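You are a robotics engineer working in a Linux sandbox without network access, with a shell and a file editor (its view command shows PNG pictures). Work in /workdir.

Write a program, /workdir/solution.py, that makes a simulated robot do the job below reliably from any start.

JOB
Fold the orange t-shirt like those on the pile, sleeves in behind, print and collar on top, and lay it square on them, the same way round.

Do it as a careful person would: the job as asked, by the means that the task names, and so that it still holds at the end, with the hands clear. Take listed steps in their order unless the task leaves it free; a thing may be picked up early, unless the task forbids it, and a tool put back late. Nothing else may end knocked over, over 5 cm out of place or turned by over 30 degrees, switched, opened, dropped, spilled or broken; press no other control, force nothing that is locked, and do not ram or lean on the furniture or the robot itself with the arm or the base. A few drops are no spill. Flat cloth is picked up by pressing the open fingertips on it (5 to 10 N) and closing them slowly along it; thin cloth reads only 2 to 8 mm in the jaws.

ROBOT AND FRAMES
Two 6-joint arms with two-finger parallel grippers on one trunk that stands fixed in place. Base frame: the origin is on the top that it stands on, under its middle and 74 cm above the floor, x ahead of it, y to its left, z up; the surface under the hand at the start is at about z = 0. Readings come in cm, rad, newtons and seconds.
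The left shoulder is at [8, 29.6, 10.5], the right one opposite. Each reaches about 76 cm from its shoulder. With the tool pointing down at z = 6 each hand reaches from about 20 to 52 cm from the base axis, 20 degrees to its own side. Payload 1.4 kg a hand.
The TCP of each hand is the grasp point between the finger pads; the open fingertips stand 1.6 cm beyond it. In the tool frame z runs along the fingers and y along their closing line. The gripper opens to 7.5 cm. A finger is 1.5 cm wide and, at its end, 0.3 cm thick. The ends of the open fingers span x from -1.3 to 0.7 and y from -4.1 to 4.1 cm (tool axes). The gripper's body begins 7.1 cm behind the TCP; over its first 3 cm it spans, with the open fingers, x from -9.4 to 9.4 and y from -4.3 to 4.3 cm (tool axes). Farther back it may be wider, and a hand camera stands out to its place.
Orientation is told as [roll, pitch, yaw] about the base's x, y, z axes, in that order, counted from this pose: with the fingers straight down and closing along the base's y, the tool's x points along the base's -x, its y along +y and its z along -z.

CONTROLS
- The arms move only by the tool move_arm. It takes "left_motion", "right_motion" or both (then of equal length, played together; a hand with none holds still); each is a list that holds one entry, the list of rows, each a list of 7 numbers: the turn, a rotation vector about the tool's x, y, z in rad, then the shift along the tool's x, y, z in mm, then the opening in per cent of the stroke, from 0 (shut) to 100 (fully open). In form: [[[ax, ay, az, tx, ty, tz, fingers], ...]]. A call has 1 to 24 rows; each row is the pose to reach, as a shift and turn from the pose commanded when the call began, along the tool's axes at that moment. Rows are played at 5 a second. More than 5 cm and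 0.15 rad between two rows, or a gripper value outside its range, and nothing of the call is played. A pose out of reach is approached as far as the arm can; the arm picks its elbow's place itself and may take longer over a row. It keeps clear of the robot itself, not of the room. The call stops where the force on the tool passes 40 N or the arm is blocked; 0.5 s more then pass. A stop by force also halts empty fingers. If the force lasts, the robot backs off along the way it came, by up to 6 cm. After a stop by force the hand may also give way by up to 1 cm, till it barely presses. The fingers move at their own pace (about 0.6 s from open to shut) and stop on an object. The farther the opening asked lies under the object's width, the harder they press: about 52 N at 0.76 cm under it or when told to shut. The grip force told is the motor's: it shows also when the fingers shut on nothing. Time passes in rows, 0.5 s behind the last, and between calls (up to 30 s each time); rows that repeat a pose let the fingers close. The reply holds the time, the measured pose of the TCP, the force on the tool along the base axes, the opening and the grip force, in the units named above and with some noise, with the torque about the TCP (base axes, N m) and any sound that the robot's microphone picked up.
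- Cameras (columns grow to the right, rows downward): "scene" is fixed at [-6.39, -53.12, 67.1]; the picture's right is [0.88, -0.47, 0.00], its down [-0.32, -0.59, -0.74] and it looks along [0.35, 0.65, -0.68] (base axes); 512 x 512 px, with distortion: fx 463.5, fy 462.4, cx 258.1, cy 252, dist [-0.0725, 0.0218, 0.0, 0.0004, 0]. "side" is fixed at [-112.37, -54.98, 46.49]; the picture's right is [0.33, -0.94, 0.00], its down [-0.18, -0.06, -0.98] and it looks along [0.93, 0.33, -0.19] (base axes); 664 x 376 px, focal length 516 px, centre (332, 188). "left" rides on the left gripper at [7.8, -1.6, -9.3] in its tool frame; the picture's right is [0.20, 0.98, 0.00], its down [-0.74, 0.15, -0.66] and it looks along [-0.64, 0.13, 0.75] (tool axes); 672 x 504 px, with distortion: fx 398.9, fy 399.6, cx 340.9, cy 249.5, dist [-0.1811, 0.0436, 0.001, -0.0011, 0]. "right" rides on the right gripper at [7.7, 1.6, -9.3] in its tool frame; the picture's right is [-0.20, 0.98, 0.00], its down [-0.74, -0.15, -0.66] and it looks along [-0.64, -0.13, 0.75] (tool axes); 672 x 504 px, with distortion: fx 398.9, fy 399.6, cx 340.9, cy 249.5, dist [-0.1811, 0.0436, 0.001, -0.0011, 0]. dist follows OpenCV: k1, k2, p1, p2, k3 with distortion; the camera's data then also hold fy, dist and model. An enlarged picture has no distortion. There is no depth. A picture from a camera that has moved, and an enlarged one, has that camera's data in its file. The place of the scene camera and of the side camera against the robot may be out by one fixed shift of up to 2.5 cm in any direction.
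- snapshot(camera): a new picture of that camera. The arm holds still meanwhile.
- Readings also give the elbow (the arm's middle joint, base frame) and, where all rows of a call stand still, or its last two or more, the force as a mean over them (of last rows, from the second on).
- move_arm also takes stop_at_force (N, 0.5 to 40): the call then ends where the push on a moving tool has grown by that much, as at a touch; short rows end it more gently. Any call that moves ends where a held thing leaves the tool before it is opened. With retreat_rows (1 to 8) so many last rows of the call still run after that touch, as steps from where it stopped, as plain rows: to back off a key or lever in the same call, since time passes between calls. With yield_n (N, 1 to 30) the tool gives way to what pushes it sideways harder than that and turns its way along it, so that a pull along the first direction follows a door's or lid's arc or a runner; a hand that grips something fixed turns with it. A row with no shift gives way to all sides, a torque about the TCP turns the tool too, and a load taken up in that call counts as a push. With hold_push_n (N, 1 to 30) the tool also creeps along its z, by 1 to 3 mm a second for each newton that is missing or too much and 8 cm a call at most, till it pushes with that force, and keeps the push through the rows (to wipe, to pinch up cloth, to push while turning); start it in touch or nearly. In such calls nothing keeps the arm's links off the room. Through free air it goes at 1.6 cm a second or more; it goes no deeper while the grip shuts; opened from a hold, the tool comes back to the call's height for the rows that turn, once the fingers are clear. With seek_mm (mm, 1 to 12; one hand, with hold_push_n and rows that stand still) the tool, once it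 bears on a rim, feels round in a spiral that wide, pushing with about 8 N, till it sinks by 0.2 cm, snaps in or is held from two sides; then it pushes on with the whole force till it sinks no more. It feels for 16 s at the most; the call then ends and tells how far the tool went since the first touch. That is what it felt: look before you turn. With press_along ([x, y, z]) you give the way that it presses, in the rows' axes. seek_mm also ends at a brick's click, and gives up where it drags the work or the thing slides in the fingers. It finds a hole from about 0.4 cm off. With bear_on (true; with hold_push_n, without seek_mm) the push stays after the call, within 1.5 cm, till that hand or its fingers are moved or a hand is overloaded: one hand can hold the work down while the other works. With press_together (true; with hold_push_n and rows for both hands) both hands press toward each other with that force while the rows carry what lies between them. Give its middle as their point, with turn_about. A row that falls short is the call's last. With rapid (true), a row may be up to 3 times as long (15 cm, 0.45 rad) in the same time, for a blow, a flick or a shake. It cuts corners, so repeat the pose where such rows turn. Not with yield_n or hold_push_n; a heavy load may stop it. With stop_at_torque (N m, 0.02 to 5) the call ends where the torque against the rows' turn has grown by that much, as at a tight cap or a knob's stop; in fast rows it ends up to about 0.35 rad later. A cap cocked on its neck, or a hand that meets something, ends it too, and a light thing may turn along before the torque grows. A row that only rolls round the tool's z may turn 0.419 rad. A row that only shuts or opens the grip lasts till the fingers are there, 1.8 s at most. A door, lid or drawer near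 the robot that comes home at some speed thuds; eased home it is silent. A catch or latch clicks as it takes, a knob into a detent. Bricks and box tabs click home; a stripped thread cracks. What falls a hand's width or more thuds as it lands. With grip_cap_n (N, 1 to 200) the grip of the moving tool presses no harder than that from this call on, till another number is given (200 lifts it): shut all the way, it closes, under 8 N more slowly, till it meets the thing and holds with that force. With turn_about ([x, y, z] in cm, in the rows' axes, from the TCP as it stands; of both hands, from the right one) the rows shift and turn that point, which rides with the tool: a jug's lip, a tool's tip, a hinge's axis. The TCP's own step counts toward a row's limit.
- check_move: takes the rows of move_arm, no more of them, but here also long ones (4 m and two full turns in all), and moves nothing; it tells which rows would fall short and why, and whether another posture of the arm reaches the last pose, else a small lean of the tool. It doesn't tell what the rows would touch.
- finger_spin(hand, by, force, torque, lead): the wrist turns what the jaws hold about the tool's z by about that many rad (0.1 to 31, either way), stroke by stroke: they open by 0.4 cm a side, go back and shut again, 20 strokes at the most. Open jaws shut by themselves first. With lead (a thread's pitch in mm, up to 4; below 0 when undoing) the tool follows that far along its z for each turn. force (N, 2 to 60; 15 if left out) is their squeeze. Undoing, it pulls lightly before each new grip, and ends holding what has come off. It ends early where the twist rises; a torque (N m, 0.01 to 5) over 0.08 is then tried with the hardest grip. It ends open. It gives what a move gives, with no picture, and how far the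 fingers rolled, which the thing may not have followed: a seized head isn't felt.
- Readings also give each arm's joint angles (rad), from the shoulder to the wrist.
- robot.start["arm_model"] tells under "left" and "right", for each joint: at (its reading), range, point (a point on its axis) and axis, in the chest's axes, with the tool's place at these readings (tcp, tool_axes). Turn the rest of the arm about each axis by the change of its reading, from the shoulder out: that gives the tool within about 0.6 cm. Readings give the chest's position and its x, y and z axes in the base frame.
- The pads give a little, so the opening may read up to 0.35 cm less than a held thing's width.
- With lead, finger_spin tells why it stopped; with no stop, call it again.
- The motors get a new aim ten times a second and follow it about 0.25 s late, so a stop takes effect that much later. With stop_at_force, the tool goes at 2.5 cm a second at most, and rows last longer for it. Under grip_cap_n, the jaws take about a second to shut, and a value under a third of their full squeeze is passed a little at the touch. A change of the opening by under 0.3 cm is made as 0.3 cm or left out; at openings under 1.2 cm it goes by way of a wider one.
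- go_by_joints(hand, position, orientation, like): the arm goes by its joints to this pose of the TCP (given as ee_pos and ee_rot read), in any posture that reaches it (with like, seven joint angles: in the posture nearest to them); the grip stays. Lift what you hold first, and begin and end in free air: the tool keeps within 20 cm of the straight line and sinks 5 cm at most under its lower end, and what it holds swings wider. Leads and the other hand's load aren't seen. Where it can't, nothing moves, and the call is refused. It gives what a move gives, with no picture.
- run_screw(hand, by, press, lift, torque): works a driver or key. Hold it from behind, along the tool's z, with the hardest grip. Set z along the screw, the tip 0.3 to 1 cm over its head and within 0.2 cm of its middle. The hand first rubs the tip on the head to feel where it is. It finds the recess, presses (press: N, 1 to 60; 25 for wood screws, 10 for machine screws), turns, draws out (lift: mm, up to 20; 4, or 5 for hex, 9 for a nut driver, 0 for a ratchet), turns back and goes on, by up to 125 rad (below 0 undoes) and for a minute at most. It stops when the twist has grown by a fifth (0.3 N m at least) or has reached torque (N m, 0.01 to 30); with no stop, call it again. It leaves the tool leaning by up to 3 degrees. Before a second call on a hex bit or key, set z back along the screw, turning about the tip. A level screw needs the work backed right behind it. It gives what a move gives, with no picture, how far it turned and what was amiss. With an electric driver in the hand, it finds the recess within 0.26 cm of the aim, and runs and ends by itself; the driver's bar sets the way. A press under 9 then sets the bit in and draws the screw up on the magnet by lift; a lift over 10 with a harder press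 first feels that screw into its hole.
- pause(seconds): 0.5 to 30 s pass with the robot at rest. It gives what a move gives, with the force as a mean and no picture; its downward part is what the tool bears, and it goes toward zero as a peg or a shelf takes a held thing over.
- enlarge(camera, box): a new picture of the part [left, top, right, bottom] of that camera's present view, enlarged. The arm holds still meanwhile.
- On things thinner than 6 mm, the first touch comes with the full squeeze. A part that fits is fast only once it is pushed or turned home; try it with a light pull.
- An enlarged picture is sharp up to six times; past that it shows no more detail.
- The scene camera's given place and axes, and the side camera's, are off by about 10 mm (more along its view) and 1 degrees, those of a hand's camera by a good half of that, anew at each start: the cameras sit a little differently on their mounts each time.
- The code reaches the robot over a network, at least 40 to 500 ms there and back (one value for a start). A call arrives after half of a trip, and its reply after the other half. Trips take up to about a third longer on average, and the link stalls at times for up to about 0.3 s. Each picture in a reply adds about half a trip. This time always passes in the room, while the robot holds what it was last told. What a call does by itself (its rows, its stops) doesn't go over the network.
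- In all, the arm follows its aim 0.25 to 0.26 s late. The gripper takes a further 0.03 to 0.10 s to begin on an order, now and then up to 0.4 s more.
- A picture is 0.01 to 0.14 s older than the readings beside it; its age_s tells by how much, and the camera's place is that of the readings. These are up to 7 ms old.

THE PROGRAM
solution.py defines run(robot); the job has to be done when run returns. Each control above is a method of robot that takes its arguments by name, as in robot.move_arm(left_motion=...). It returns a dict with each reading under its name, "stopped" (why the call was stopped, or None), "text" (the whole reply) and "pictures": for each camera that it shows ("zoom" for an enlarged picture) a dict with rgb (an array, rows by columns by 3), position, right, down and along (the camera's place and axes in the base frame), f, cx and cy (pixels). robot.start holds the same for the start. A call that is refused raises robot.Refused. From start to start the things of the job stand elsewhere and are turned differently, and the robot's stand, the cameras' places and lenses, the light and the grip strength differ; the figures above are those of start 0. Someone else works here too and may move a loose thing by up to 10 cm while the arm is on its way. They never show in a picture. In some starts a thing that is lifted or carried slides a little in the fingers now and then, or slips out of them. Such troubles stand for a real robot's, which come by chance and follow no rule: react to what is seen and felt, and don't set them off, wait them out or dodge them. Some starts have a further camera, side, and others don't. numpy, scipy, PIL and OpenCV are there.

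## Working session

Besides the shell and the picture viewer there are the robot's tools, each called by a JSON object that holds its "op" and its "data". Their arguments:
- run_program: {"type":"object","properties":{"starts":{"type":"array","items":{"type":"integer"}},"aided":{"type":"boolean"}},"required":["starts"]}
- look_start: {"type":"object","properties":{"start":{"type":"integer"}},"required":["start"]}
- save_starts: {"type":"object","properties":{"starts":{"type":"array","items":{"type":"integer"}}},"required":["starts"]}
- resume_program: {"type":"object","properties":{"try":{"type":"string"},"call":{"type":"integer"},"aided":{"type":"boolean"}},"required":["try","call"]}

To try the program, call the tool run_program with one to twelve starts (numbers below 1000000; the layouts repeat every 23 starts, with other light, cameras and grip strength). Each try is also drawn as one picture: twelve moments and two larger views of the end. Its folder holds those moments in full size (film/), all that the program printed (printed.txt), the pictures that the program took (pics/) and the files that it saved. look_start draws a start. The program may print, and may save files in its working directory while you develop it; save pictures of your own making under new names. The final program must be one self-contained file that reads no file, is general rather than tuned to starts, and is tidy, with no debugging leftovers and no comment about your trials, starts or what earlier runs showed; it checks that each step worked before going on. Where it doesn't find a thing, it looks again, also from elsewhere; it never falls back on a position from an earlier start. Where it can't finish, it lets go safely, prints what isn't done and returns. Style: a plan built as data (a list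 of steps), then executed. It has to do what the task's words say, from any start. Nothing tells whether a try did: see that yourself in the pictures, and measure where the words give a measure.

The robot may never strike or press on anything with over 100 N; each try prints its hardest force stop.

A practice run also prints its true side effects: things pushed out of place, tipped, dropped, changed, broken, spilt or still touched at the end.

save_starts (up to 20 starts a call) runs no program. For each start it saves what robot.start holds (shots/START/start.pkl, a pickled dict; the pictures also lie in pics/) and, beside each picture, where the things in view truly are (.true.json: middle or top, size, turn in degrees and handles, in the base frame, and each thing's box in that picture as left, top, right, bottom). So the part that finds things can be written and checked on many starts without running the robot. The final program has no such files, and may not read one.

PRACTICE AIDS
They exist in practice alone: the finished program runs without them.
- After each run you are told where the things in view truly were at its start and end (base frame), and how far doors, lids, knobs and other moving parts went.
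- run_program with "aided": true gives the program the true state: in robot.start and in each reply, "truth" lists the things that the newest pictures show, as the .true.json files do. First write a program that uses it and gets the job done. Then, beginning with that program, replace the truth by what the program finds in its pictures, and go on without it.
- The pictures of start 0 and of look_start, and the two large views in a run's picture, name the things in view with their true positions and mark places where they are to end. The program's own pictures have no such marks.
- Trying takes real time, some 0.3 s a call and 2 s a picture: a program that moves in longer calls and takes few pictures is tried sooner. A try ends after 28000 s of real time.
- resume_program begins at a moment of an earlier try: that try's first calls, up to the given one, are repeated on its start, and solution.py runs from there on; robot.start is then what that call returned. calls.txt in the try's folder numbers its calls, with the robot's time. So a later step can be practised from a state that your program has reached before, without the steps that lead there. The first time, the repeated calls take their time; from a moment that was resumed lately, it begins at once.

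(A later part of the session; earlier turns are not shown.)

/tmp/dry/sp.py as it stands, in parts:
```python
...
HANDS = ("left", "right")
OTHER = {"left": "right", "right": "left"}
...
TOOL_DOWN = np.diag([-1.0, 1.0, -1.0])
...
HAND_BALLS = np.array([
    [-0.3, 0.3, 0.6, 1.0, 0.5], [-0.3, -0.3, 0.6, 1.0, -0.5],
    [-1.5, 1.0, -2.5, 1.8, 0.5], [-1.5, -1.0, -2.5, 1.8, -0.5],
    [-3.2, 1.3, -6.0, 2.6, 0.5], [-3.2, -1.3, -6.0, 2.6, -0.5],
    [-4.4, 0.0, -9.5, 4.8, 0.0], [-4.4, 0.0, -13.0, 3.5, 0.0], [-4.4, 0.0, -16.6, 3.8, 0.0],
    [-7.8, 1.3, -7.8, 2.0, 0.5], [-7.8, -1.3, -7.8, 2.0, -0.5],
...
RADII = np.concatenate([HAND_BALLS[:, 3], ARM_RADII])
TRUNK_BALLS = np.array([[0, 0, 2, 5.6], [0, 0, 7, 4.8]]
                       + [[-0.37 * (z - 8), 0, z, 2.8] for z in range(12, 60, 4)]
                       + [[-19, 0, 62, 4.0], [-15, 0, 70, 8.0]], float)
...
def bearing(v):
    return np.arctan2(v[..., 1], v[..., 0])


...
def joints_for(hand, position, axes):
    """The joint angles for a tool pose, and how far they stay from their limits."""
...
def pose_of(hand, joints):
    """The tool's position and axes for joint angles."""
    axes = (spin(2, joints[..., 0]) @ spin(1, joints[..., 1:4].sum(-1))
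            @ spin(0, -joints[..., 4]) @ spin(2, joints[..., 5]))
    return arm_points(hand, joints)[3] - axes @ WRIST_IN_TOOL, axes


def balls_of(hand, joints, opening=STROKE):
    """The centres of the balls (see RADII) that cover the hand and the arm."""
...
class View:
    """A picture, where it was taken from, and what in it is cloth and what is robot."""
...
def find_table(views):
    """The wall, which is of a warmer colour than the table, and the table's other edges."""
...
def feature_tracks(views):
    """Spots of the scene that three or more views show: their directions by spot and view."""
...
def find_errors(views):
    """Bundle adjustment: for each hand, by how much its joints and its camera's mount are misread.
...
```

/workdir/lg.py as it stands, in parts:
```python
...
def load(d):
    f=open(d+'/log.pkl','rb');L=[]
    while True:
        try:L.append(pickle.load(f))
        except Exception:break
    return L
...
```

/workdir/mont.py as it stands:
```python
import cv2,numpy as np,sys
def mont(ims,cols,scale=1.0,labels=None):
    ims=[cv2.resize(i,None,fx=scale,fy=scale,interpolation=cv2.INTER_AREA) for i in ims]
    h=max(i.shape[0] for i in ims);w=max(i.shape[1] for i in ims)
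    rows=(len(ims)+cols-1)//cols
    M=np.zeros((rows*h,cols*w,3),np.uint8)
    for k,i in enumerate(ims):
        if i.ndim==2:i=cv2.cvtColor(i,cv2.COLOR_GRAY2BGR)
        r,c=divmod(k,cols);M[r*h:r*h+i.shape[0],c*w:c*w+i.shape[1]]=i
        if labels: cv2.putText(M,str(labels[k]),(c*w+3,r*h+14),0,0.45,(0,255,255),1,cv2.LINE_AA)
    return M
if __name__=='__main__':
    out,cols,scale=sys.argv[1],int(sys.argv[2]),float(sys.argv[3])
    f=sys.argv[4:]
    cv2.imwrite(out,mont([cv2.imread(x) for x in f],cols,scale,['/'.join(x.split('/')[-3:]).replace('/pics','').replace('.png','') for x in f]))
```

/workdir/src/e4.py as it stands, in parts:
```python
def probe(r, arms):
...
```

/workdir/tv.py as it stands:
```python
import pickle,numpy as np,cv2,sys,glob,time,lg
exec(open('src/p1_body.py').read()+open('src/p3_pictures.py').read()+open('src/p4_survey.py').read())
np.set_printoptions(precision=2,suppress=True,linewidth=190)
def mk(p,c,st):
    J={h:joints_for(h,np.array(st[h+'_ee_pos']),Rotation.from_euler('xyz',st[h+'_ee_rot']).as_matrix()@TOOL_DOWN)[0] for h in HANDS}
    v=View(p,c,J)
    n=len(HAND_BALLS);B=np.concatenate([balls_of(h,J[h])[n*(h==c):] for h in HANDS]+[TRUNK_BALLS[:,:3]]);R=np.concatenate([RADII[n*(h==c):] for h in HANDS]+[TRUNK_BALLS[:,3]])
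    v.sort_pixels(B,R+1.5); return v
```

{"op": "run_program", "data": {"starts": [2,27,61,88,96,130,0,1,5,11,2302,2304], "aided": true}}

```text
start 2: the program ran to its end; ended at 140 s after 107 calls; force stops 0; side effects: none; picture: runs/008_start2/film.png
truly, at the start (base frame, cm): orange t-shirt middle [19.9, -1.0, 2.6], its own corners (two of the hem, then the upper outer ends) [[15.3, 0.6, 0.2], [20.7, -2.3, 2.7], [10.2, 7.0, 0.2], [17.8, -9.5, 0.1]], the middle of its top edge [27.0, 9.5, 0.3], 20% lying open; folded orange t-shirt middle [23.3, -51.9, 3.1], turned -107.0 degrees; folded orange t-shirt middle [23.2, -51.6, 1.0], turned -109.0 degrees
truly, at the end (base frame, cm): orange t-shirt middle [19.9, -1.0, 2.6], its own corners (two of the hem, then the upper outer ends) [[15.3, 0.6, 0.2], [20.7, -2.3, 2.7], [10.2, 7.0, 0.2], [17.8, -9.5, 0.1]], the middle of its top edge [27.0, 9.5, 0.3], 20% lying open
failed

start 27: the program ran to its end; ended at 138 s after 90 calls; force stops 1, the hardest at 52 N; side effects: none; picture: runs/008_start27/film.png
truly, at the start (base frame, cm): orange t-shirt middle [12.8, 2.8, 2.6], its own corners (two of the hem, then the upper outer ends) [[8.1, 4.3, 0.2], [13.6, 1.5, 2.7], [2.9, 10.5, 0.2], [10.9, -5.8, 0.1]], the middle of its top edge [19.5, 13.5, 0.3], 20% lying open; folded orange t-shirt middle [27.2, -49.5, 3.1], turned -86.0 degrees; folded orange t-shirt middle [27.2, -49.0, 1.0], turned -89.0 degrees
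truly, at the end (base frame, cm): orange t-shirt middle [12.8, 2.8, 2.6], its own corners (two of the hem, then the upper outer ends) [[8.1, 4.3, 0.2], [13.6, 1.5, 2.7], [2.9, 10.5, 0.2], [10.9, -5.8, 0.1]], the middle of its top edge [19.5, 13.5, 0.3], 20% lying open
failed

start 61: the program ran to its end; ended at 114 s after 102 calls; force stops 0; side effects: none; picture: runs/008_start61/film.png
truly, at the start (base frame, cm): orange t-shirt middle [21.3, 4.1, 2.6], its own corners (two of the hem, then the upper outer ends) [[16.9, 6.4, 0.2], [21.8, 2.7, 2.7], [12.8, 13.5, 0.2], [17.8, -4.0, 0.1]], the middle of its top edge [29.7, 13.4, 0.3], 20% lying open; folded orange t-shirt middle [28.9, -42.5, 3.1], turned -102.0 degrees; folded orange t-shirt middle [28.7, -42.6, 1.0], turned -105.0 degrees
truly, at the end (base frame, cm): orange t-shirt middle [21.3, 4.1, 2.6], its own corners (two of the hem, then the upper outer ends) [[16.9, 6.4, 0.2], [21.8, 2.7, 2.7], [12.8, 13.5, 0.2], [17.8, -4.0, 0.1]], the middle of its top edge [29.7, 13.4, 0.3], 20% lying open; folded orange t-shirt middle [28.9, -42.5, 3.1], turned -102.0 degrees; folded orange t-shirt middle [28.7, -42.6, 1.0], turned -105.0 degrees
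failed

start 88: the program ran to its end; ended at 151 s after 104 calls; force stops 0; side effects: none; picture: runs/008_start88/film.png
truly, at the start (base frame, cm): orange t-shirt middle [19.6, -1.5, 2.6], its own corners (two of the hem, then the upper outer ends) [[15.1, 0.8, 0.2], [20.2, -2.9, 2.7], [11.0, 7.8, 0.2], [16.2, -9.6, 0.1]], the middle of its top edge [27.9, 7.9, 0.3], 19% lying open; folded orange t-shirt middle [26.3, -36.9, 3.1], turned -84.0 degrees; folded orange t-shirt middle [26.4, -36.2, 1.0], turned -87.0 degrees
truly, at the end (base frame, cm): orange t-shirt middle [19.6, -1.5, 2.6], its own corners (two of the hem, then the upper outer ends) [[15.1, 0.8, 0.2], [20.2, -2.9, 2.7], [11.0, 7.8, 0.2], [16.2, -9.6, 0.1]], the middle of its top edge [27.9, 7.9, 0.3], 19% lying open; folded orange t-shirt middle [26.3, -36.9, 3.1], turned -84.0 degrees; folded orange t-shirt middle [26.4, -36.2, 1.0], turned -87.0 degrees
failed

start 96: the program ran to its end; ended at 166 s after 108 calls; force stops 0; side effects: none; picture: runs/008_start96/film.png
truly, at the start (base frame, cm): orange t-shirt middle [12.8, 2.8, 2.6], its own corners (two of the hem, then the upper outer ends) [[8.1, 4.3, 0.2], [13.6, 1.5, 2.7], [2.9, 10.5, 0.2], [10.9, -5.8, 0.1]], the middle of its top edge [19.5, 13.5, 0.3], 20% lying open; folded orange t-shirt middle [27.2, -49.5, 3.1], turned -86.0 degrees; folded orange t-shirt middle [27.2, -49.0, 1.0], turned -89.0 degrees
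truly, at the end (base frame, cm): orange t-shirt middle [12.8, 2.8, 2.6], its own corners (two of the hem, then the upper outer ends) [[8.1, 4.3, 0.2], [13.6, 1.5, 2.7], [2.9, 10.5, 0.2], [10.9, -5.8, 0.1]], the middle of its top edge [19.5, 13.5, 0.3], 20% lying open
failed

start 130: the program ran to its end; ended at 126 s after 106 calls; force stops 0; side effects: none; picture: runs/008_start130/film.png
truly, at the start (base frame, cm): orange t-shirt middle [21.3, 4.1, 2.6], its own corners (two of the hem, then the upper outer ends) [[16.9, 6.4, 0.2], [21.8, 2.7, 2.7], [12.8, 13.5, 0.2], [17.8, -4.0, 0.1]], the middle of its top edge [29.7, 13.4, 0.3], 20% lying open; folded orange t-shirt middle [28.9, -42.5, 3.1], turned -102.0 degrees; folded orange t-shirt middle [28.7, -42.6, 1.0], turned -105.0 degrees
truly, at the end (base frame, cm): orange t-shirt middle [21.3, 4.1, 2.6], its own corners (two of the hem, then the upper outer ends) [[16.9, 6.4, 0.2], [21.8, 2.7, 2.7], [12.8, 13.5, 0.2], [17.8, -4.0, 0.1]], the middle of its top edge [29.7, 13.4, 0.3], 20% lying open
failed

start 0: the program ran to its end; ended at 53 s after 52 calls; force stops 0; side effects: none; picture: runs/008_start0/film.png
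truly, at the start (base frame, cm): orange t-shirt middle [16.4, -9.9, 2.6], its own corners (two of the hem, then the upper outer ends) [[12.0, -12.3, 0.2], [17.9, -10.2, 2.7], [4.0, -11.7, 0.2], [21.2, -17.2, 0.1]], the middle of its top edge [13.4, 2.3, 0.3], 20% lying open; folded orange t-shirt middle [40.2, -42.7, 3.1], turned -52.0 degrees; folded orange t-shirt middle [40.2, -43.0, 1.0], turned -54.0 degrees
truly, at the end (base frame, cm): orange t-shirt middle [16.4, -9.9, 2.6], its own corners (two of the hem, then the upper outer ends) [[12.0, -12.3, 0.2], [17.9, -10.2, 2.7], [4.0, -11.7, 0.2], [21.2, -17.2, 0.1]], the middle of its top edge [13.4, 2.3, 0.3], 20% lying open; folded orange t-shirt middle [40.2, -42.7, 3.1], turned -52.0 degrees; folded orange t-shirt middle [40.2, -43.0, 1.0], turned -54.0 degrees

start 1: the program ran to its end; ended at 105 s after 96 calls; force stops 0; side effects: none; picture: runs/008_start1/film.png
truly, at the start (base frame, cm): orange t-shirt middle [23.8, 13.0, 2.6], its own corners (two of the hem, then the upper outer ends) [[23.3, 18.0, 0.2], [23.0, 11.8, 2.7], [27.0, 25.2, 0.2], [15.2, 11.4, 0.1]], the middle of its top edge [36.3, 11.1, 0.3], 20% lying open
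truly, at the end (base frame, cm): orange t-shirt middle [23.8, 13.0, 2.6], its own corners (two of the hem, then the upper outer ends) [[23.3, 18.0, 0.2], [23.0, 11.8, 2.7], [27.0, 25.2, 0.2], [15.2, 11.4, 0.1]], the middle of its top edge [36.3, 11.1, 0.3], 20% lying open
failed

start 5: the program ran to its end; ended at 56 s after 52 calls; force stops 0; side effects: none; picture: runs/008_start5/film.png
truly, at the start (base frame, cm): orange t-shirt middle [20.6, -12.6, 2.6], its own corners (two of the hem, then the upper outer ends) [[15.8, -13.8, 0.2], [22.0, -13.3, 2.7], [8.1, -11.1, 0.2], [23.3, -21.0, 0.1]], the middle of its top edge [20.9, -0.1, 0.3], 20% lying open; folded orange t-shirt middle [44.2, -28.5, 3.1], turned -63.0 degrees; folded orange t-shirt middle [43.9, -28.3, 1.0], turned -65.0 degrees
truly, at the end (base frame, cm): orange t-shirt middle [20.6, -12.6, 2.6], its own corners (two of the hem, then the upper outer ends) [[15.8, -13.8, 0.2], [22.0, -13.3, 2.7], [8.1, -11.1, 0.2], [23.3, -21.0, 0.1]], the middle of its top edge [20.9, -0.1, 0.3], 20% lying open; folded orange t-shirt middle [44.2, -28.5, 3.1], turned -63.0 degrees; folded orange t-shirt middle [43.9, -28.3, 1.0], turned -65.0 degrees

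start 11: the program ran to its end; ended at 135 s after 107 calls; force stops 0; side effects: none; picture: runs/008_start11/film.png
truly, at the start (base frame, cm): orange t-shirt middle [19.4, -8.3, 2.6], its own corners (two of the hem, then the upper outer ends) [[15.5, -11.3, 0.2], [21.0, -8.4, 2.7], [7.4, -12.0, 0.2], [25.4, -14.8, 0.1]], the middle of its top edge [14.6, 3.3, 0.3], 20% lying open; folded orange t-shirt middle [46.7, -26.1, 3.1], turned -59.0 degrees; folded orange t-shirt middle [46.5, -26.1, 1.0], turned -62.0 degrees
truly, at the end (base frame, cm): orange t-shirt middle [19.4, -8.3, 2.6], its own corners (two of the hem, then the upper outer ends) [[15.5, -11.3, 0.2], [21.0, -8.4, 2.7], [7.4, -12.0, 0.2], [25.4, -14.8, 0.1]], the middle of its top edge [14.6, 3.3, 0.3], 20% lying open; folded orange t-shirt middle [46.7, -26.1, 3.1], turned -59.0 degrees; folded orange t-shirt middle [46.5, -26.1, 1.0], turned -62.0 degrees
failed

start 2302: the program ran to its end; ended at 271 s after 1249 calls; force stops 0; side effects: none; picture: runs/008_start2302/film.png
truly, at the start (base frame, cm): orange t-shirt middle [19.9, -1.0, 2.6], its own corners (two of the hem, then the upper outer ends) [[15.3, 0.6, 0.2], [20.7, -2.3, 2.7], [10.2, 7.0, 0.2], [17.8, -9.5, 0.1]], the middle of its top edge [27.0, 9.5, 0.3], 20% lying open; folded orange t-shirt middle [23.3, -51.9, 3.1], turned -107.0 degrees; folded orange t-shirt middle [23.2, -51.6, 1.0], turned -109.0 degrees
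truly, at the end (base frame, cm): orange t-shirt middle [19.9, -1.0, 2.6], its own corners (two of the hem, then the upper outer ends) [[15.3, 0.6, 0.2], [20.7, -2.3, 2.7], [10.2, 7.0, 0.2], [17.8, -9.5, 0.1]], the middle of its top edge [27.0, 9.5, 0.3], 20% lying open; folded orange t-shirt middle [23.3, -51.9, 3.1], turned -107.0 degrees; folded orange t-shirt middle [23.2, -51.6, 1.0], turned -109.0 degrees

start 2304: the program ran to its end; ended at 222 s after 1247 calls; force stops 0; side effects: none; picture: runs/008_start2304/film.png
truly, at the start (base frame, cm): orange t-shirt middle [12.8, 2.8, 2.6], its own corners (two of the hem, then the upper outer ends) [[8.1, 4.3, 0.2], [13.6, 1.5, 2.7], [2.9, 10.5, 0.2], [10.9, -5.8, 0.1]], the middle of its top edge [19.5, 13.5, 0.3], 20% lying open; folded orange t-shirt middle [27.2, -49.5, 3.1], turned -86.0 degrees; folded orange t-shirt middle [27.2, -49.0, 1.0], turned -89.0 degrees
truly, at the end (base frame, cm): orange t-shirt middle [12.8, 2.8, 2.6], its own corners (two of the hem, then the upper outer ends) [[8.1, 4.3, 0.2], [13.6, 1.5, 2.7], [2.9, 10.5, 0.2], [10.9, -5.8, 0.1]], the middle of its top edge [19.5, 13.5, 0.3], 20% lying open; folded orange t-shirt middle [27.2, -49.5, 3.1], turned -86.0 degrees; folded orange t-shirt middle [27.2, -49.0, 1.0], turned -89.0 degrees
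```

```bash
cd /workdir; for s in 2 27 61 88 96 130 0 1 5 11; do echo "== $s $(grep -a 'SURVEY\|ERR' runs/008_start$s/dev.txt) $(tail -n 2 runs/008_start$s/dev.txt | head -1 | cut -c1-150)"; done; grep -a "^#" runs/008_start27/dev.txt | tail -n 5 | cut -c1-250
cat > t1.py <<'E'
from tv import *
for d in sorted(glob.glob('runs/008_*')):
    if '230' in d: continue
    V=[]
    for name,k,r,tag in lg.load(d):
        if 'left_ee_pos' in r: last=r
        if tag=='survey' and name=='snapshot': V.append(mk(lg.pic(r['pictures'][k['camera']]),k['camera'],last))
    f=lambda V:[(round(np.degrees(bearing(n))),float(o)) for n,o in sum(find_table(V),[])]
    print(d[-3:],f(V[:7]),f(V[:9]))
    for i in range(9,len(V)-13,14):
        e,ill=find_errors(V[i:i+14]);dd,seen,_=feature_tracks(V[i:i+14])
        print('  ',np.degrees(e['left'][:6]).round(1),np.degrees(e['right'][:6]).round(1),round(ill,2),seen.sum(0))
E
OMP_NUM_THREADS=1 python3 t1.py
```

```text
== 2  <run_path>.Failure: the cameras' pictures do not agree
== 27  <run_path>.Failure: stopped in row 3 (right hand): the force on the tool passed its limit at 52 N (the readings are from after the stop) (hand on the 
== 61  <run_path>.Failure: the cameras' pictures do not agree
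== 88  <run_path>.Failure: stopped in row 12 (right hand): the arm was blocked; the commanded pose is now the measured one
== 96  <run_path>.Failure: the cameras' pictures do not agree
== 130  <run_path>.Failure: the cameras' pictures do not agree
== 0 SURVEY [(33, 64.5), (-145, 21.0)] pile [ 40.  -42.1] -54.5 [21.6 21.6] 4.4
ERR [ 0.1  0.6 -0.5  1.5 -0.3 -0.7] [-0.3 -0.3 -0.3  1.2  0.9 -0.5] [ 0.8 -0.1 -0.7] [ 0.8 -0.1 -0.6]    T (12,-12,0) (18,-10,3) (4,-12,0) (21,-17,0) (13,2,0) 0.2 8.0
== 1  <run_path>.Failure: a pose was out of reach
== 5 SURVEY [(43, 48.0), (134, 21.5)] pile [ 43.1 -29.2] -69.5 [20.4 22. ] 3.2
ERR [-0.8  0.6  0.2 -0.4  1.3 -1.3] [-0.5  0.7 -0.1  1.5 -0.9  1. ] [ 0.8 -0.1 -0.4] [0.2 0.1 0.5]    T (16,-14,0) (22,-13,3) (8,-11,0) (23,-21,0) (21,-0,0) 0.2 8.0
== 11  <run_path>.Failure: the cameras' pictures do not agree
#86 survey snap real=104 
#87 survey move real=106 t=134.6 L13(11.6,12.7,18.9) e(-0.3,-0.0,-0.3) F(1.4,-1.0,1.9) w7.49 
#88 survey snap real=107 
#89 survey move real=107 t=136.8 R8(-7.8,-10.4,26.0) e(-36.6,9.9,0.8) F(3.6,-5.0,0.1) w7.12 stopped in row 3 (right hand): the force on the tool passed its limit at 52 N (the readings are from after the stop) (hand on the robot's body); the commanded
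#90 survey go_b real=108 t=137.9 
rt0 [(30, 72.0), (122, 35.0), (-148, 19.0)] [(45, 51.0), (134, 20.5), (-136, 20.0)]
   [-0.   0.7 -0.7  1.6 -0.7 -1.1] [-0.1 -0.5 -0.5  1.5  0.8 -0.2] 2.07 [ 96 107 169 191 175 244  49 184 145 143  76 105 172 129]
rt1 [(-44, 49.0), (46, 61.5), (134, 23.0)] [(-44, 49.0), (48, 61.0)]
   [-1.3 -0.5 -0.7  0.5 -0.7  2. ] [-0.1 -0.7  1.5 -0.  -1.8 -0.1] 14.37 [205 323 354 290 209 251 317 187 275 292 279 126 178  99]
   [-0.4 -0.9 -1.2 -0.5 -0.1  3.4] [-2.  -0.9  2.7 -0.8 -1.8 -1. ] 16.49 [207 247 341 369 356 284 265 353 295 270 341 322 112 171]
t11 [(44, 49.0), (136, 24.5)] [(45, 49.0), (136, 24.0), (-133, 30.5)]
   [ 0.2  0.4  0.1  0.9 -0.1 -3.2] [-0.7  0.3  0.5  1.   0.8  2.7] 0.71 [189 192 149 151 174 220  87 149 239 156 219 122 185 118]
   [ 0.2  0.4  0.2  1.  -0.  -2.9] [-0.3  0.4  0.3  1.2  0.6  3.3] 0.75 [127 212 149 136 208 213 125 153 238 269 123 240 196 136]
   [ 0.2  0.4  0.3  0.8  0.  -2.9] [-0.5  0.5  0.4  0.9  0.6  2.9] 0.58 [ 66  42 245 255 199 223 244 177 102 216 141 220 151 162]
130 [(2, 62.5), (94, 44.0), (180, 22.0)] [(1, 62.5), (92, 45.5), (179, 15.0)]
   [-0.7  0.1 -0.3 -0.4  0.4 -1.8] [-0.8  0.3  0.3 -0.4  1.5 -0.1] 0.83 [218 196 219 208 195  96 230 217 155 250 243  64 146 124]
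   [-0.4 -0.2 -0.2 -0.7  0.5 -1.9] [-1.2  0.3 -0.  -0.1  1.5 -0.6] 0.76 [209 232 250 213 206 201 118 118 148 132 125  77 106 193]
   [-0.6  0.1 -0.3 -0.4  0.6 -1.8] [-0.8  0.3  0.  -0.5  1.5 -0.1] 0.78 [162 215 235 228 187 101 241 166 227 229 245 137 164 186]
rt2 [(1, 66.5), (91, 35.5), (180, 7.5)] [(3, 65.5), (91, 35.5), (-179, 8.5)]
   [-0.   0.4 -0.5  4.2  2.6 -3.1] [ 1.7  0.5 -0.4  2.3 -2.5  0.8] 1.0 [117  68 254 122  74 165 100 255 229 292 174 257 126 144]
   [-0.2  0.4 -0.7  4.4  2.7 -2.8] [ 1.7  0.7 -0.2  2.2 -2.4  1. ] 0.84 [ 60 108 113  56  68 113 113 188 136 197 150 100  80  94]
   [ 0.4  0.3  1.4  2.5  2.4 -2.6] [ 2.   1.  -0.2  2.  -2.6  0.9] 1.71 [ 89 144 174 187 100 160 130 210 191 202 235  67 120 101]
t27 [(-4, 60.5), (88, 38.0), (174, 5.0), (-92, 75.0)] [(-2, 59.5), (90, 36.5), (176, 12.0), (-93, 75.5)]
   [ 1.2  0.2 -0.5  1.1 -0.5 -0.6] [ 1.6  0.5 -0.4 -2.5 -1.1 -0.7] 0.71 [238 330 319 246 252 162 238 251 251 328 294 240 154 241]
   [ 1.2  0.2 -0.7  1.2 -0.5 -0.6] [ 1.6  0.6 -0.6 -2.5 -1.1 -0.8] 0.64 [235 267 322 312 233 169 238 241 246 308 318 247 133 137]
rt5 [(46, 49.0), (137, 25.0), (-134, 23.0)] [(46, 49.0), (134, 24.0), (-134, 23.0)]
   [-0.7  0.7  0.   0.3  1.3 -1.2] [-0.2  0.3  0.2  0.9 -0.6  1.3] 3.02 [228 247 300 250 222  87 259 190 205 209 145 171 243 237]
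t61 [(2, 63.5), (91, 46.0), (180, 21.0)] [(1, 63.0), (91, 46.0), (179, 15.0), (-87, 78.5)]
   [-0.3 -0.1 -0.1 -0.6  0.5 -1.1] [-0.7  0.   0.2 -0.2  1.4 -1. ] 0.76 [203 197 233 195 188  88 223 202 295 289 313 229 109 166]
   [-0.6 -0.1 -0.2 -0.7  0.7 -1. ] [-0.9  0.1  0.2 -0.1  1.5 -0.8] 0.47 [181 243 111 218 224 143 209 174 237 162 265 127 262 166]
   [-0.1  0.1 -0.5 -0.5  0.5 -1. ] [-0.9  0.2 -0.  -0.   1.4 -1. ] 0.73 [168 248 220 218 185 245 110 203 281 306 288 112  91 221]
t88 [(-2, 58.5), (90, 36.5)] [(4, 56.5), (95, 33.0), (-174, 16.5)]
   [ 1.8  0.7 -0.2 -0.   0.2 -0.2] [ 2.   0.1  0.2 -5.2  0.7 -1.4] 1.24 [ 96  46 152 102 113 102  69 205 132 144 219 115 122  65]
   [ 2.   0.3  0.1 -0.2  0.2 -0.2] [ 2.3 -0.2  0.1 -5.1  0.6 -1.2] 1.67 [162 119 114 102  58 152 126 202 152 179 211 196 103  56]
t96 [(0, 59.5), (91, 36.5), (-179, 6.0)] [(1, 59.5), (91, 35.5), (180, 9.0)]
   [ 1.4  0.1 -0.2  0.7 -0.6 -1.2] [ 1.8  0.5 -0.2 -2.6 -1.1 -0. ] 0.7 [249 290 358 280 279 236 121 255 215 191 224 245 118 116]
   [ 1.5  0.  -0.1  0.7 -0.7 -1.3] [ 1.9  0.6 -0.2 -2.7 -1.1  0.1] 0.63 [102 244 280 315 258 263 206 258 176 259 243 209 113 125]
   [ 1.5  0.1  0.4  0.2 -0.7 -1.1] [ 1.7  0.5 -0.2 -2.7 -1.  -0.1] 0.74 [317 234 321 191 135 314 257 252 240 236 184 255 139 136]
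```

```bash
cd /workdir; cat > t1.py <<'E'
from tv import *
import re,collections
for d in ['runs/008_start%d'%s for s in (0,1,5,11,2)]:
    L=lg.load(d);st=L[0][2];o=[]
    def pose(r,h): return np.array(r[h+'_ee_pos']),Rotation.from_euler('xyz',r[h+'_ee_rot']).as_matrix()@TOOL_DOWN
    M={h:pose(st,h)[1].T@(st['pictures'][h]['position']-pose(st,h)[0]) for h in HANDS}
    for name,k,r,tag in L:
        if 'left_ee_pos' in r: last=r
        if name=='snapshot' and k['camera'] in HANDS:
            h=k['camera'];p,R=pose(last,h);o.append(np.linalg.norm(p+R@M[h]-r['pictures'][h]['position']));age=r['pictures'][h]['age_s']
    print(d[-3:],np.array(o[:20]),age)
print(r['text'][:300] if name=='snapshot' else [x for x in L if x[0]=='snapshot'][-1][2]['text'][:300])
P=pickle.load(open('runs/008_start2302/probe.pkl','rb'))+pickle.load(open('runs/008_start2304/probe.pkl','rb'))
print(len(P));print(P[0][3][:700]);print(P[1][3][:400])
print(collections.Counter((p[1],tuple(re.findall(r'row \d+: ([a-z\' ]+)',p[3])[:1])) for p in P))
E
python3 t1.py; grep -a "^#" runs/008_start88/dev.txt | tail -n 2 | cut -c1-250;  grep -a "^#" runs/008_start1/dev.txt | tail -n 2 | cut -c1-350
```

```text
rt0 [0.01 0.02 0.01 0.02 0.05 0.2  0.23 0.35 0.19 0.33 0.12 0.05 0.23 0.26 0.41 0.31 0.19 0.22 0.18 0.07] 0.041
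rt1 [0.02 0.01 0.03 0.01 0.07 0.17 0.16 0.39 0.35 0.37 0.1  0.13 0.41 0.03 0.13 0.15 0.26 0.34 0.34 0.1 ] 0.119
rt5 [0.   0.02 0.01 0.02 0.04 0.25 0.12 0.36 0.06 0.09 0.22 0.16 0.15 0.43 0.22 0.22 0.19 0.1  0.4  0.29] 0.032
t11 [0.01 0.02 0.01 0.02 0.19 0.39 0.42 0.54 0.21 0.17 0.22 0.43 0.44 0.32 1.06 0.55 0.31 0.58 0.94 0.44] 0.044
rt2 [0.02 0.02 0.02 0.02 0.29 0.49 0.23 0.35 0.71 0.53 0.48 0.15 0.27 0.1  0.52 0.48 0.77 0.58 0.37 0.32] 0.045
taken
2496
right hand would fall short: row 18, 19, 20, 21, 22, 23, 24 (row 18: the arm would meet the other arm; short by 1.1 cm and 0.035 rad; another posture of the arm reaches the last pose)
right hand would fall short: row 6, 18, 19, 20, 21, 22, 23, 24 (row 6: joint 4 at its end (1 is at the shoulder); short by 11.9 cm and 5.585 rad; no clear posture reaches the last pose from here)
Counter({(2, ("the arm would meet the robot's body",)): 695, (1, ("the arm would meet the robot's body",)): 628, (0, ('the arm would meet the other arm',)): 610, (0, ()): 142, (2, ()): 84, (1, ('joint ',)): 79, (0, ('the arm is stretched',)): 59, (2, ('joint ',)): 52, (1, ('the arm is stretched',)): 46, (1, ("the arm can't take that pose from this posture",)): 44, (1, ()): 34, (0, ("the arm can't take that pose from this posture",)): 13, (0, ('joint ',)): 9, (1, ('the arm would meet the other arm',)): 1})
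#103 survey move real=119 t=149.5 R17(12.2,-14.6,14.8) e(5.6,-6.3,-6.3) F(1.1,-0.9,-3.8) w7.49 stopped in row 12 (right hand): the arm was blocked; the commanded pose is now the measured one
#104 survey go_b real=120 t=150.6 
#95 survey move real=96 t=104.2 L3(20.6,37.8,23.4) e(1.0,-1.5,0.1) F(1.8,-2.4,-0.3) w7.5  left hand out of reach, approached as far as the arm can: row 3 (row 3: the arm would meet the other arm; short by 1.7 cm and 0.105 rad)
#96 survey go_b real=96 t=105.0 
```

```bash
cd /workdir; cat > t1.py <<'E'
from tv import *
import re,collections
P=pickle.load(open('runs/008_start2302/probe.pkl','rb'))+pickle.load(open('runs/008_start2304/probe.pkl','rb'))
D=collections.defaultdict(list);n=len(HAND_BALLS);S=[]
for h,kind,W,t in P:
    m=re.search(h+r' hand would fall short.*?\(row (\d+): ([a-z0-9\' ]+)',t)
    if OTHER[h]+' hand would fall' in t and int(re.search(OTHER[h]+r' hand would fall short.*?\(row (\d+)',t)[1])<=(int(m[1]) if m else 99)-1: continue
    if m and 'meet' not in m[2]:
        i=int(m[1])-1
        if i>6: D[('other',m[2][:20])].append(W[h][i])
        continue
    i=int(m[1])-1 if m else 24
    if i<=6: continue
    S.append((h,kind,W[h][5:i+1],W[OTHER[h]][-1],bool(m)))
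    if not m: continue
    b=balls_of(h,W[h][i])
    if kind==0: A,ra,B,rb=b,RADII,balls_of(OTHER[h],W[OTHER[h]][i]),RADII
    if kind==1: A,ra,B,rb=b[:-3],RADII[:-3],TRUNK_BALLS[:,:3],TRUNK_BALLS[:,3]
    if kind==2: A,ra,B,rb=b[:n],RADII[:n],b[-5:],RADII[-5:]
    G=np.linalg.norm(A[:,None]-B,axis=-1)-ra[:,None]-rb;a,c=np.unravel_index(G.argmin(),G.shape)
    D[(kind,'a',int(a))].append(G.min())
    D[(kind,'a' if kind==0 else 'b',int(c))].append(G.min())
for k in sorted(D,key=str):
    if k[0]=='other': print(k,len(D[k]),np.array(D[k][:5]))
    elif len(D[k])>3: print(k,len(D[k]),np.percentile(D[k],[5,50,95,100]).round(1),end=' | ')
pickle.dump(S,open('probe_samples.pkl','wb'))
E
python3 t1.py; python3 mont.py v/a.png 3 1.5 runs/008_start27/film/11*.png runs/008_start88/film/11*.png runs/008_start1/film/11*.png
```

```text
('other', "the arm can't take t") 8 [[-1.49 -0.16  2.03 -0.98 -0.73  0.33]
 [-1.51  0.09  0.8   1.12 -1.08  0.91]
 [ 1.96  0.6   0.69  1.03 -0.67 -1.51]
 [ 1.84 -0.14  0.69  0.97  0.31 -0.95]
 [-1.12  0.63  1.28  0.53 -0.35  1.9 ]]
('other', 'joint 4 at its end ') 13 [[ 1.16 -0.61  2.31  0.04  0.68 -1.41]
 [-1.6  -0.54  2.11  0.22 -0.14  1.41]
 [ 1.55  0.05  2.4   1.31 -0.94 -1.3 ]
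 [ 1.19 -0.12  2.31 -0.65  1.27 -0.65]
 [-1.43 -0.44  1.78  0.87 -0.57  1.44]]
('other', 'joint 6 at its end ') 1 [[-1.55 -0.14  2.58  0.06  0.5   1.77]]
('other', 'the arm is stretched') 5 [[ 0.6   0.82  0.94 -0.21  1.1  -1.41]
 [ 0.89  0.52  1.19 -0.15  0.26 -1.97]
 [ 1.01 -0.16  1.43 -0.25  0.5  -1.28]
 [-1.58  0.25  0.85 -1.02 -0.75 -1.34]
 [-1.    0.08  0.62 -0.62 -1.13 -0.87]]
(0, 'a', 0) 64 [-2.6 -0.5  0.8  2.4] | (0, 'a', 1) 61 [-1.9 -0.6  0.9  2.6] | (0, 'a', 10) 60 [-2.9 -0.5  1.7 11.3] | (0, 'a', 11) 154 [-4.2 -1.8  0.5  3. ] | (0, 'a', 12) 8 [-3.9 -2.6 -1.2 -1.1] | (0, 'a', 13) 183 [-2.6 -0.6  1.1  5.6] | (0, 'a', 14) 118 [-2.1 -0.2  1.1  1.5] | (0, 'a', 15) 37 [-2.7 -0.3  1.   1.7] | (0, 'a', 16) 29 [-3.  -0.4  0.7  1. ] | (0, 'a', 17) 21 [-2.  -0.1  1.7  3. ] | (0, 'a', 18) 59 [-4.  -1.2  1.4  2.6] | (0, 'a', 19) 8 [-1.  -0.   0.8  1.1] | (0, 'a', 2) 40 [-3.2 -0.8  1.   1.3] | (0, 'a', 20) 11 [-2.6 -0.6  0.6  0.7] | (0, 'a', 21) 4 [-1.5 -1.3  0.2  0.4] | (0, 'a', 22) 4 [-2.9 -1.9 -0.9 -0.8] | (0, 'a', 3) 38 [-3.4 -1.   0.8  1.3] | (0, 'a', 4) 48 [-4.  -1.3  1.1  1.5] | (0, 'a', 5) 46 [-4.6 -1.4  1.2  1.7] | (0, 'a', 6) 61 [-5.2 -3.1  0.2  5.6] | (0, 'a', 7) 13 [-4.2 -2.1 -0.9 -0.7] | (0, 'a', 8) 72 [-2.7 -0.9  0.6  1.2] | (0, 'a', 9) 51 [-3.  -0.8  1.3 11.3] | (1, 'a', 0) 42 [-2.3 -0.8  1.4  2.5] | (1, 'a', 1) 45 [-2.6 -0.7  0.6  1.4] | (1, 'a', 10) 44 [-2.5 -0.5  2.7  6.3] | (1, 'a', 11) 177 [-4.5 -2.5 -0.1  1.8] | (1, 'a', 12) 8 [-3.1 -2.4 -0.9 -0.5] | (1, 'a', 13) 24 [-1.8 -0.8  0.8  1.1] | (1, 'a', 14) 39 [-0.6  0.2  1.2  4.4] | (1, 'a', 15) 7 [-0.9 -0.4  0.4  0.4] | (1, 'a', 2) 20 [-2.  -1.2  0.8  0.8] | (1, 'a', 3) 18 [-2.  -1.1  0.5  0.6] | (1, 'a', 4) 26 [-3.6 -1.2 -0.1  0. ] | (1, 'a', 5) 23 [-3.1 -1.1  0.1  0.9] | (1, 'a', 6) 10 [-2.3 -0.6  1.1  1.2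] | (1, 'a', 8) 90 [-1.8 -0.8  0.2  1.6] | (1, 'a', 9) 49 [-2.7 -0.5  1.8  4.8] | (1, 'b', 0) 18 [-3.2 -1.3 -0.4 -0.4] | (1, 'b', 1) 77 [-4.4 -2.1 -0.3  1.4] | (1, 'b', 10) 52 [-3.  -0.7  0.5  0.8] | (1, 'b', 11) 29 [-2.9 -0.9  2.4  4.6] | (1, 'b', 12) 14 [-2.8 -1.4  0.6  1.3] | (1, 'b', 13) 8 [-3.5 -0.8  0.5  0.6] | (1, 'b', 15) 71 [-5.9 -0.5  1.9  6.3] | (1, 'b', 2) 28 [-3.  -1.4  0.   0.5] | (1, 'b', 3) 34 [-2.8 -1.   1.3  4.4] | (1, 'b', 4) 34 [-3.3 -0.9 -0.   0.2] | (1, 'b', 5) 44 [-3.1 -1.1  0.2  0.2] | (1, 'b', 6) 52 [-2.8 -1.   0.6  2. ] | (1, 'b', 7) 54 [-3.2 -0.9  0.6  1.8] | (1, 'b', 8) 58 [-2.7 -0.9  0.4  1.2] | (1, 'b', 9) 52 [-2.6 -0.6  0.7  1.5] | (2, 'a', 0) 13 [-2.3 -0.3  4.2  4.3] | (2, 'a', 1) 10 [-1.   1.9  4.   4.1] | (2, 'a', 10) 34 [-1.7 -0.7  1.5  3.2] | (2, 'a', 11) 423 [-3.9 -2.1  1.8 12.3] | (2, 'a', 2) 33 [-2.1 -1.   2.2  3.8] | (2, 'a', 3) 31 [-2.  -0.8  3.8  4.8] | (2, 'a', 4) 67 [-2.1 -0.5  3.4  4.1] | (2, 'a', 5) 56 [-2.2 -1.   3.6  4.6] | (2, 'a', 9) 26 [-1.4 -0.5  3.3  4.2] | (2, 'b', 2) 66 [-3.5 -2.2  0.5  2.1] | (2, 'b', 3) 569 [-3.7 -1.5  2.7 12.3] | (2, 'b', 4) 58 [-3.1 -0.3  3.9  5. ] | 
```

View /workdir/v/a.png

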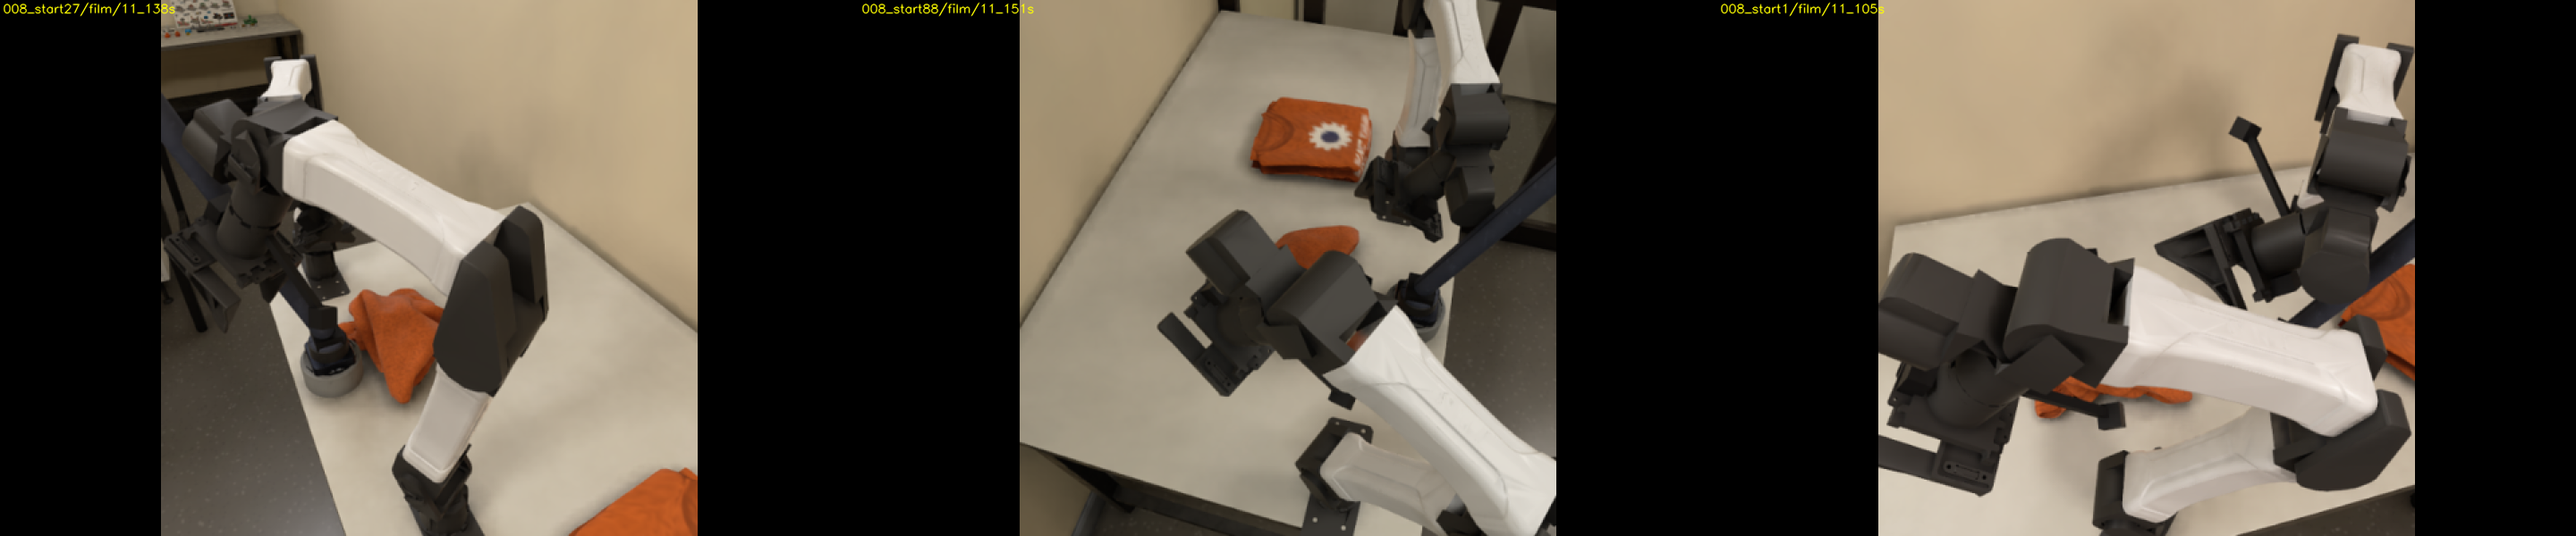

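```bash
cd /workdir; cat >> tv.py <<'E'
def pose(r,h): return np.array(r[h+'_ee_pos']),Rotation.from_euler('xyz',r[h+'_ee_rot']).as_matrix()@TOOL_DOWN
def views_of(d,want=lambda tag:tag=='survey'):
    L=lg.load(d);st=L[0][2];V=[];M={}
    for h in HANDS:
        v=View(lg.pic(st['pictures'][h]),h,None);p,R=pose(st,h);M[h]=R.T@(v.place-p),R.T@v.frame
    for name,k,r,tag in L:
        if 'left_ee_pos' in r: last=r
        if name=='snapshot' and want(tag):
            c=k['camera'];v=mk(lg.pic(r['pictures'][c]),c,last);v.tag=tag
            if c in HANDS: R=v.frame@M[c][1].T;v.joints[c]=joints_for(c,v.place-R@M[c][0],R)[0]
            V.append(v)
    return V,M
def fix(V,M,e):
    for v in V:
        if v.camera in HANDS:
            E=e[v.camera];p,R=pose_of(v.camera,v.joints[v.camera]+E[:6]);v.place=p+R@(M[v.camera][0]+E[6:9]);v.frame=R@Rotation.from_rotvec(E[9:]).as_matrix()@M[v.camera][1]
E
cat > t1.py <<'E'
from tv import *
out=[]
for s in (0,11,88):
    V,M=views_of('runs/008_start%d'%s);r1=[];r2=[]
    for v in [V[i] for i in (0,1,3,4,7,8,12,18)]:
        l=np.log(cv2.GaussianBlur(v.rgb.astype(np.float32),(0,0),2)+2);y=l@[-0.13,1,-0.87];y-=np.percentile(y[v.bright&v.clear],30)
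        w=cv2.applyColorMap(np.clip((y+0.05)*1275,0,255).astype(np.uint8),cv2.COLORMAP_JET)[...,::-1].copy(); w[~v.bright]=60; w[v.cloth]=255; w[~v.clear]=0
        r1.append(cv2.resize(v.rgb,(200,150),interpolation=cv2.INTER_AREA));r2.append(cv2.resize(w,(200,150),interpolation=cv2.INTER_AREA))
    out+=[np.hstack(r1),np.hstack(r2)]
cv2.imwrite('v/a.png',np.vstack(out)[...,::-1])
E
python3 t1.py
```

```text
(no output)
```

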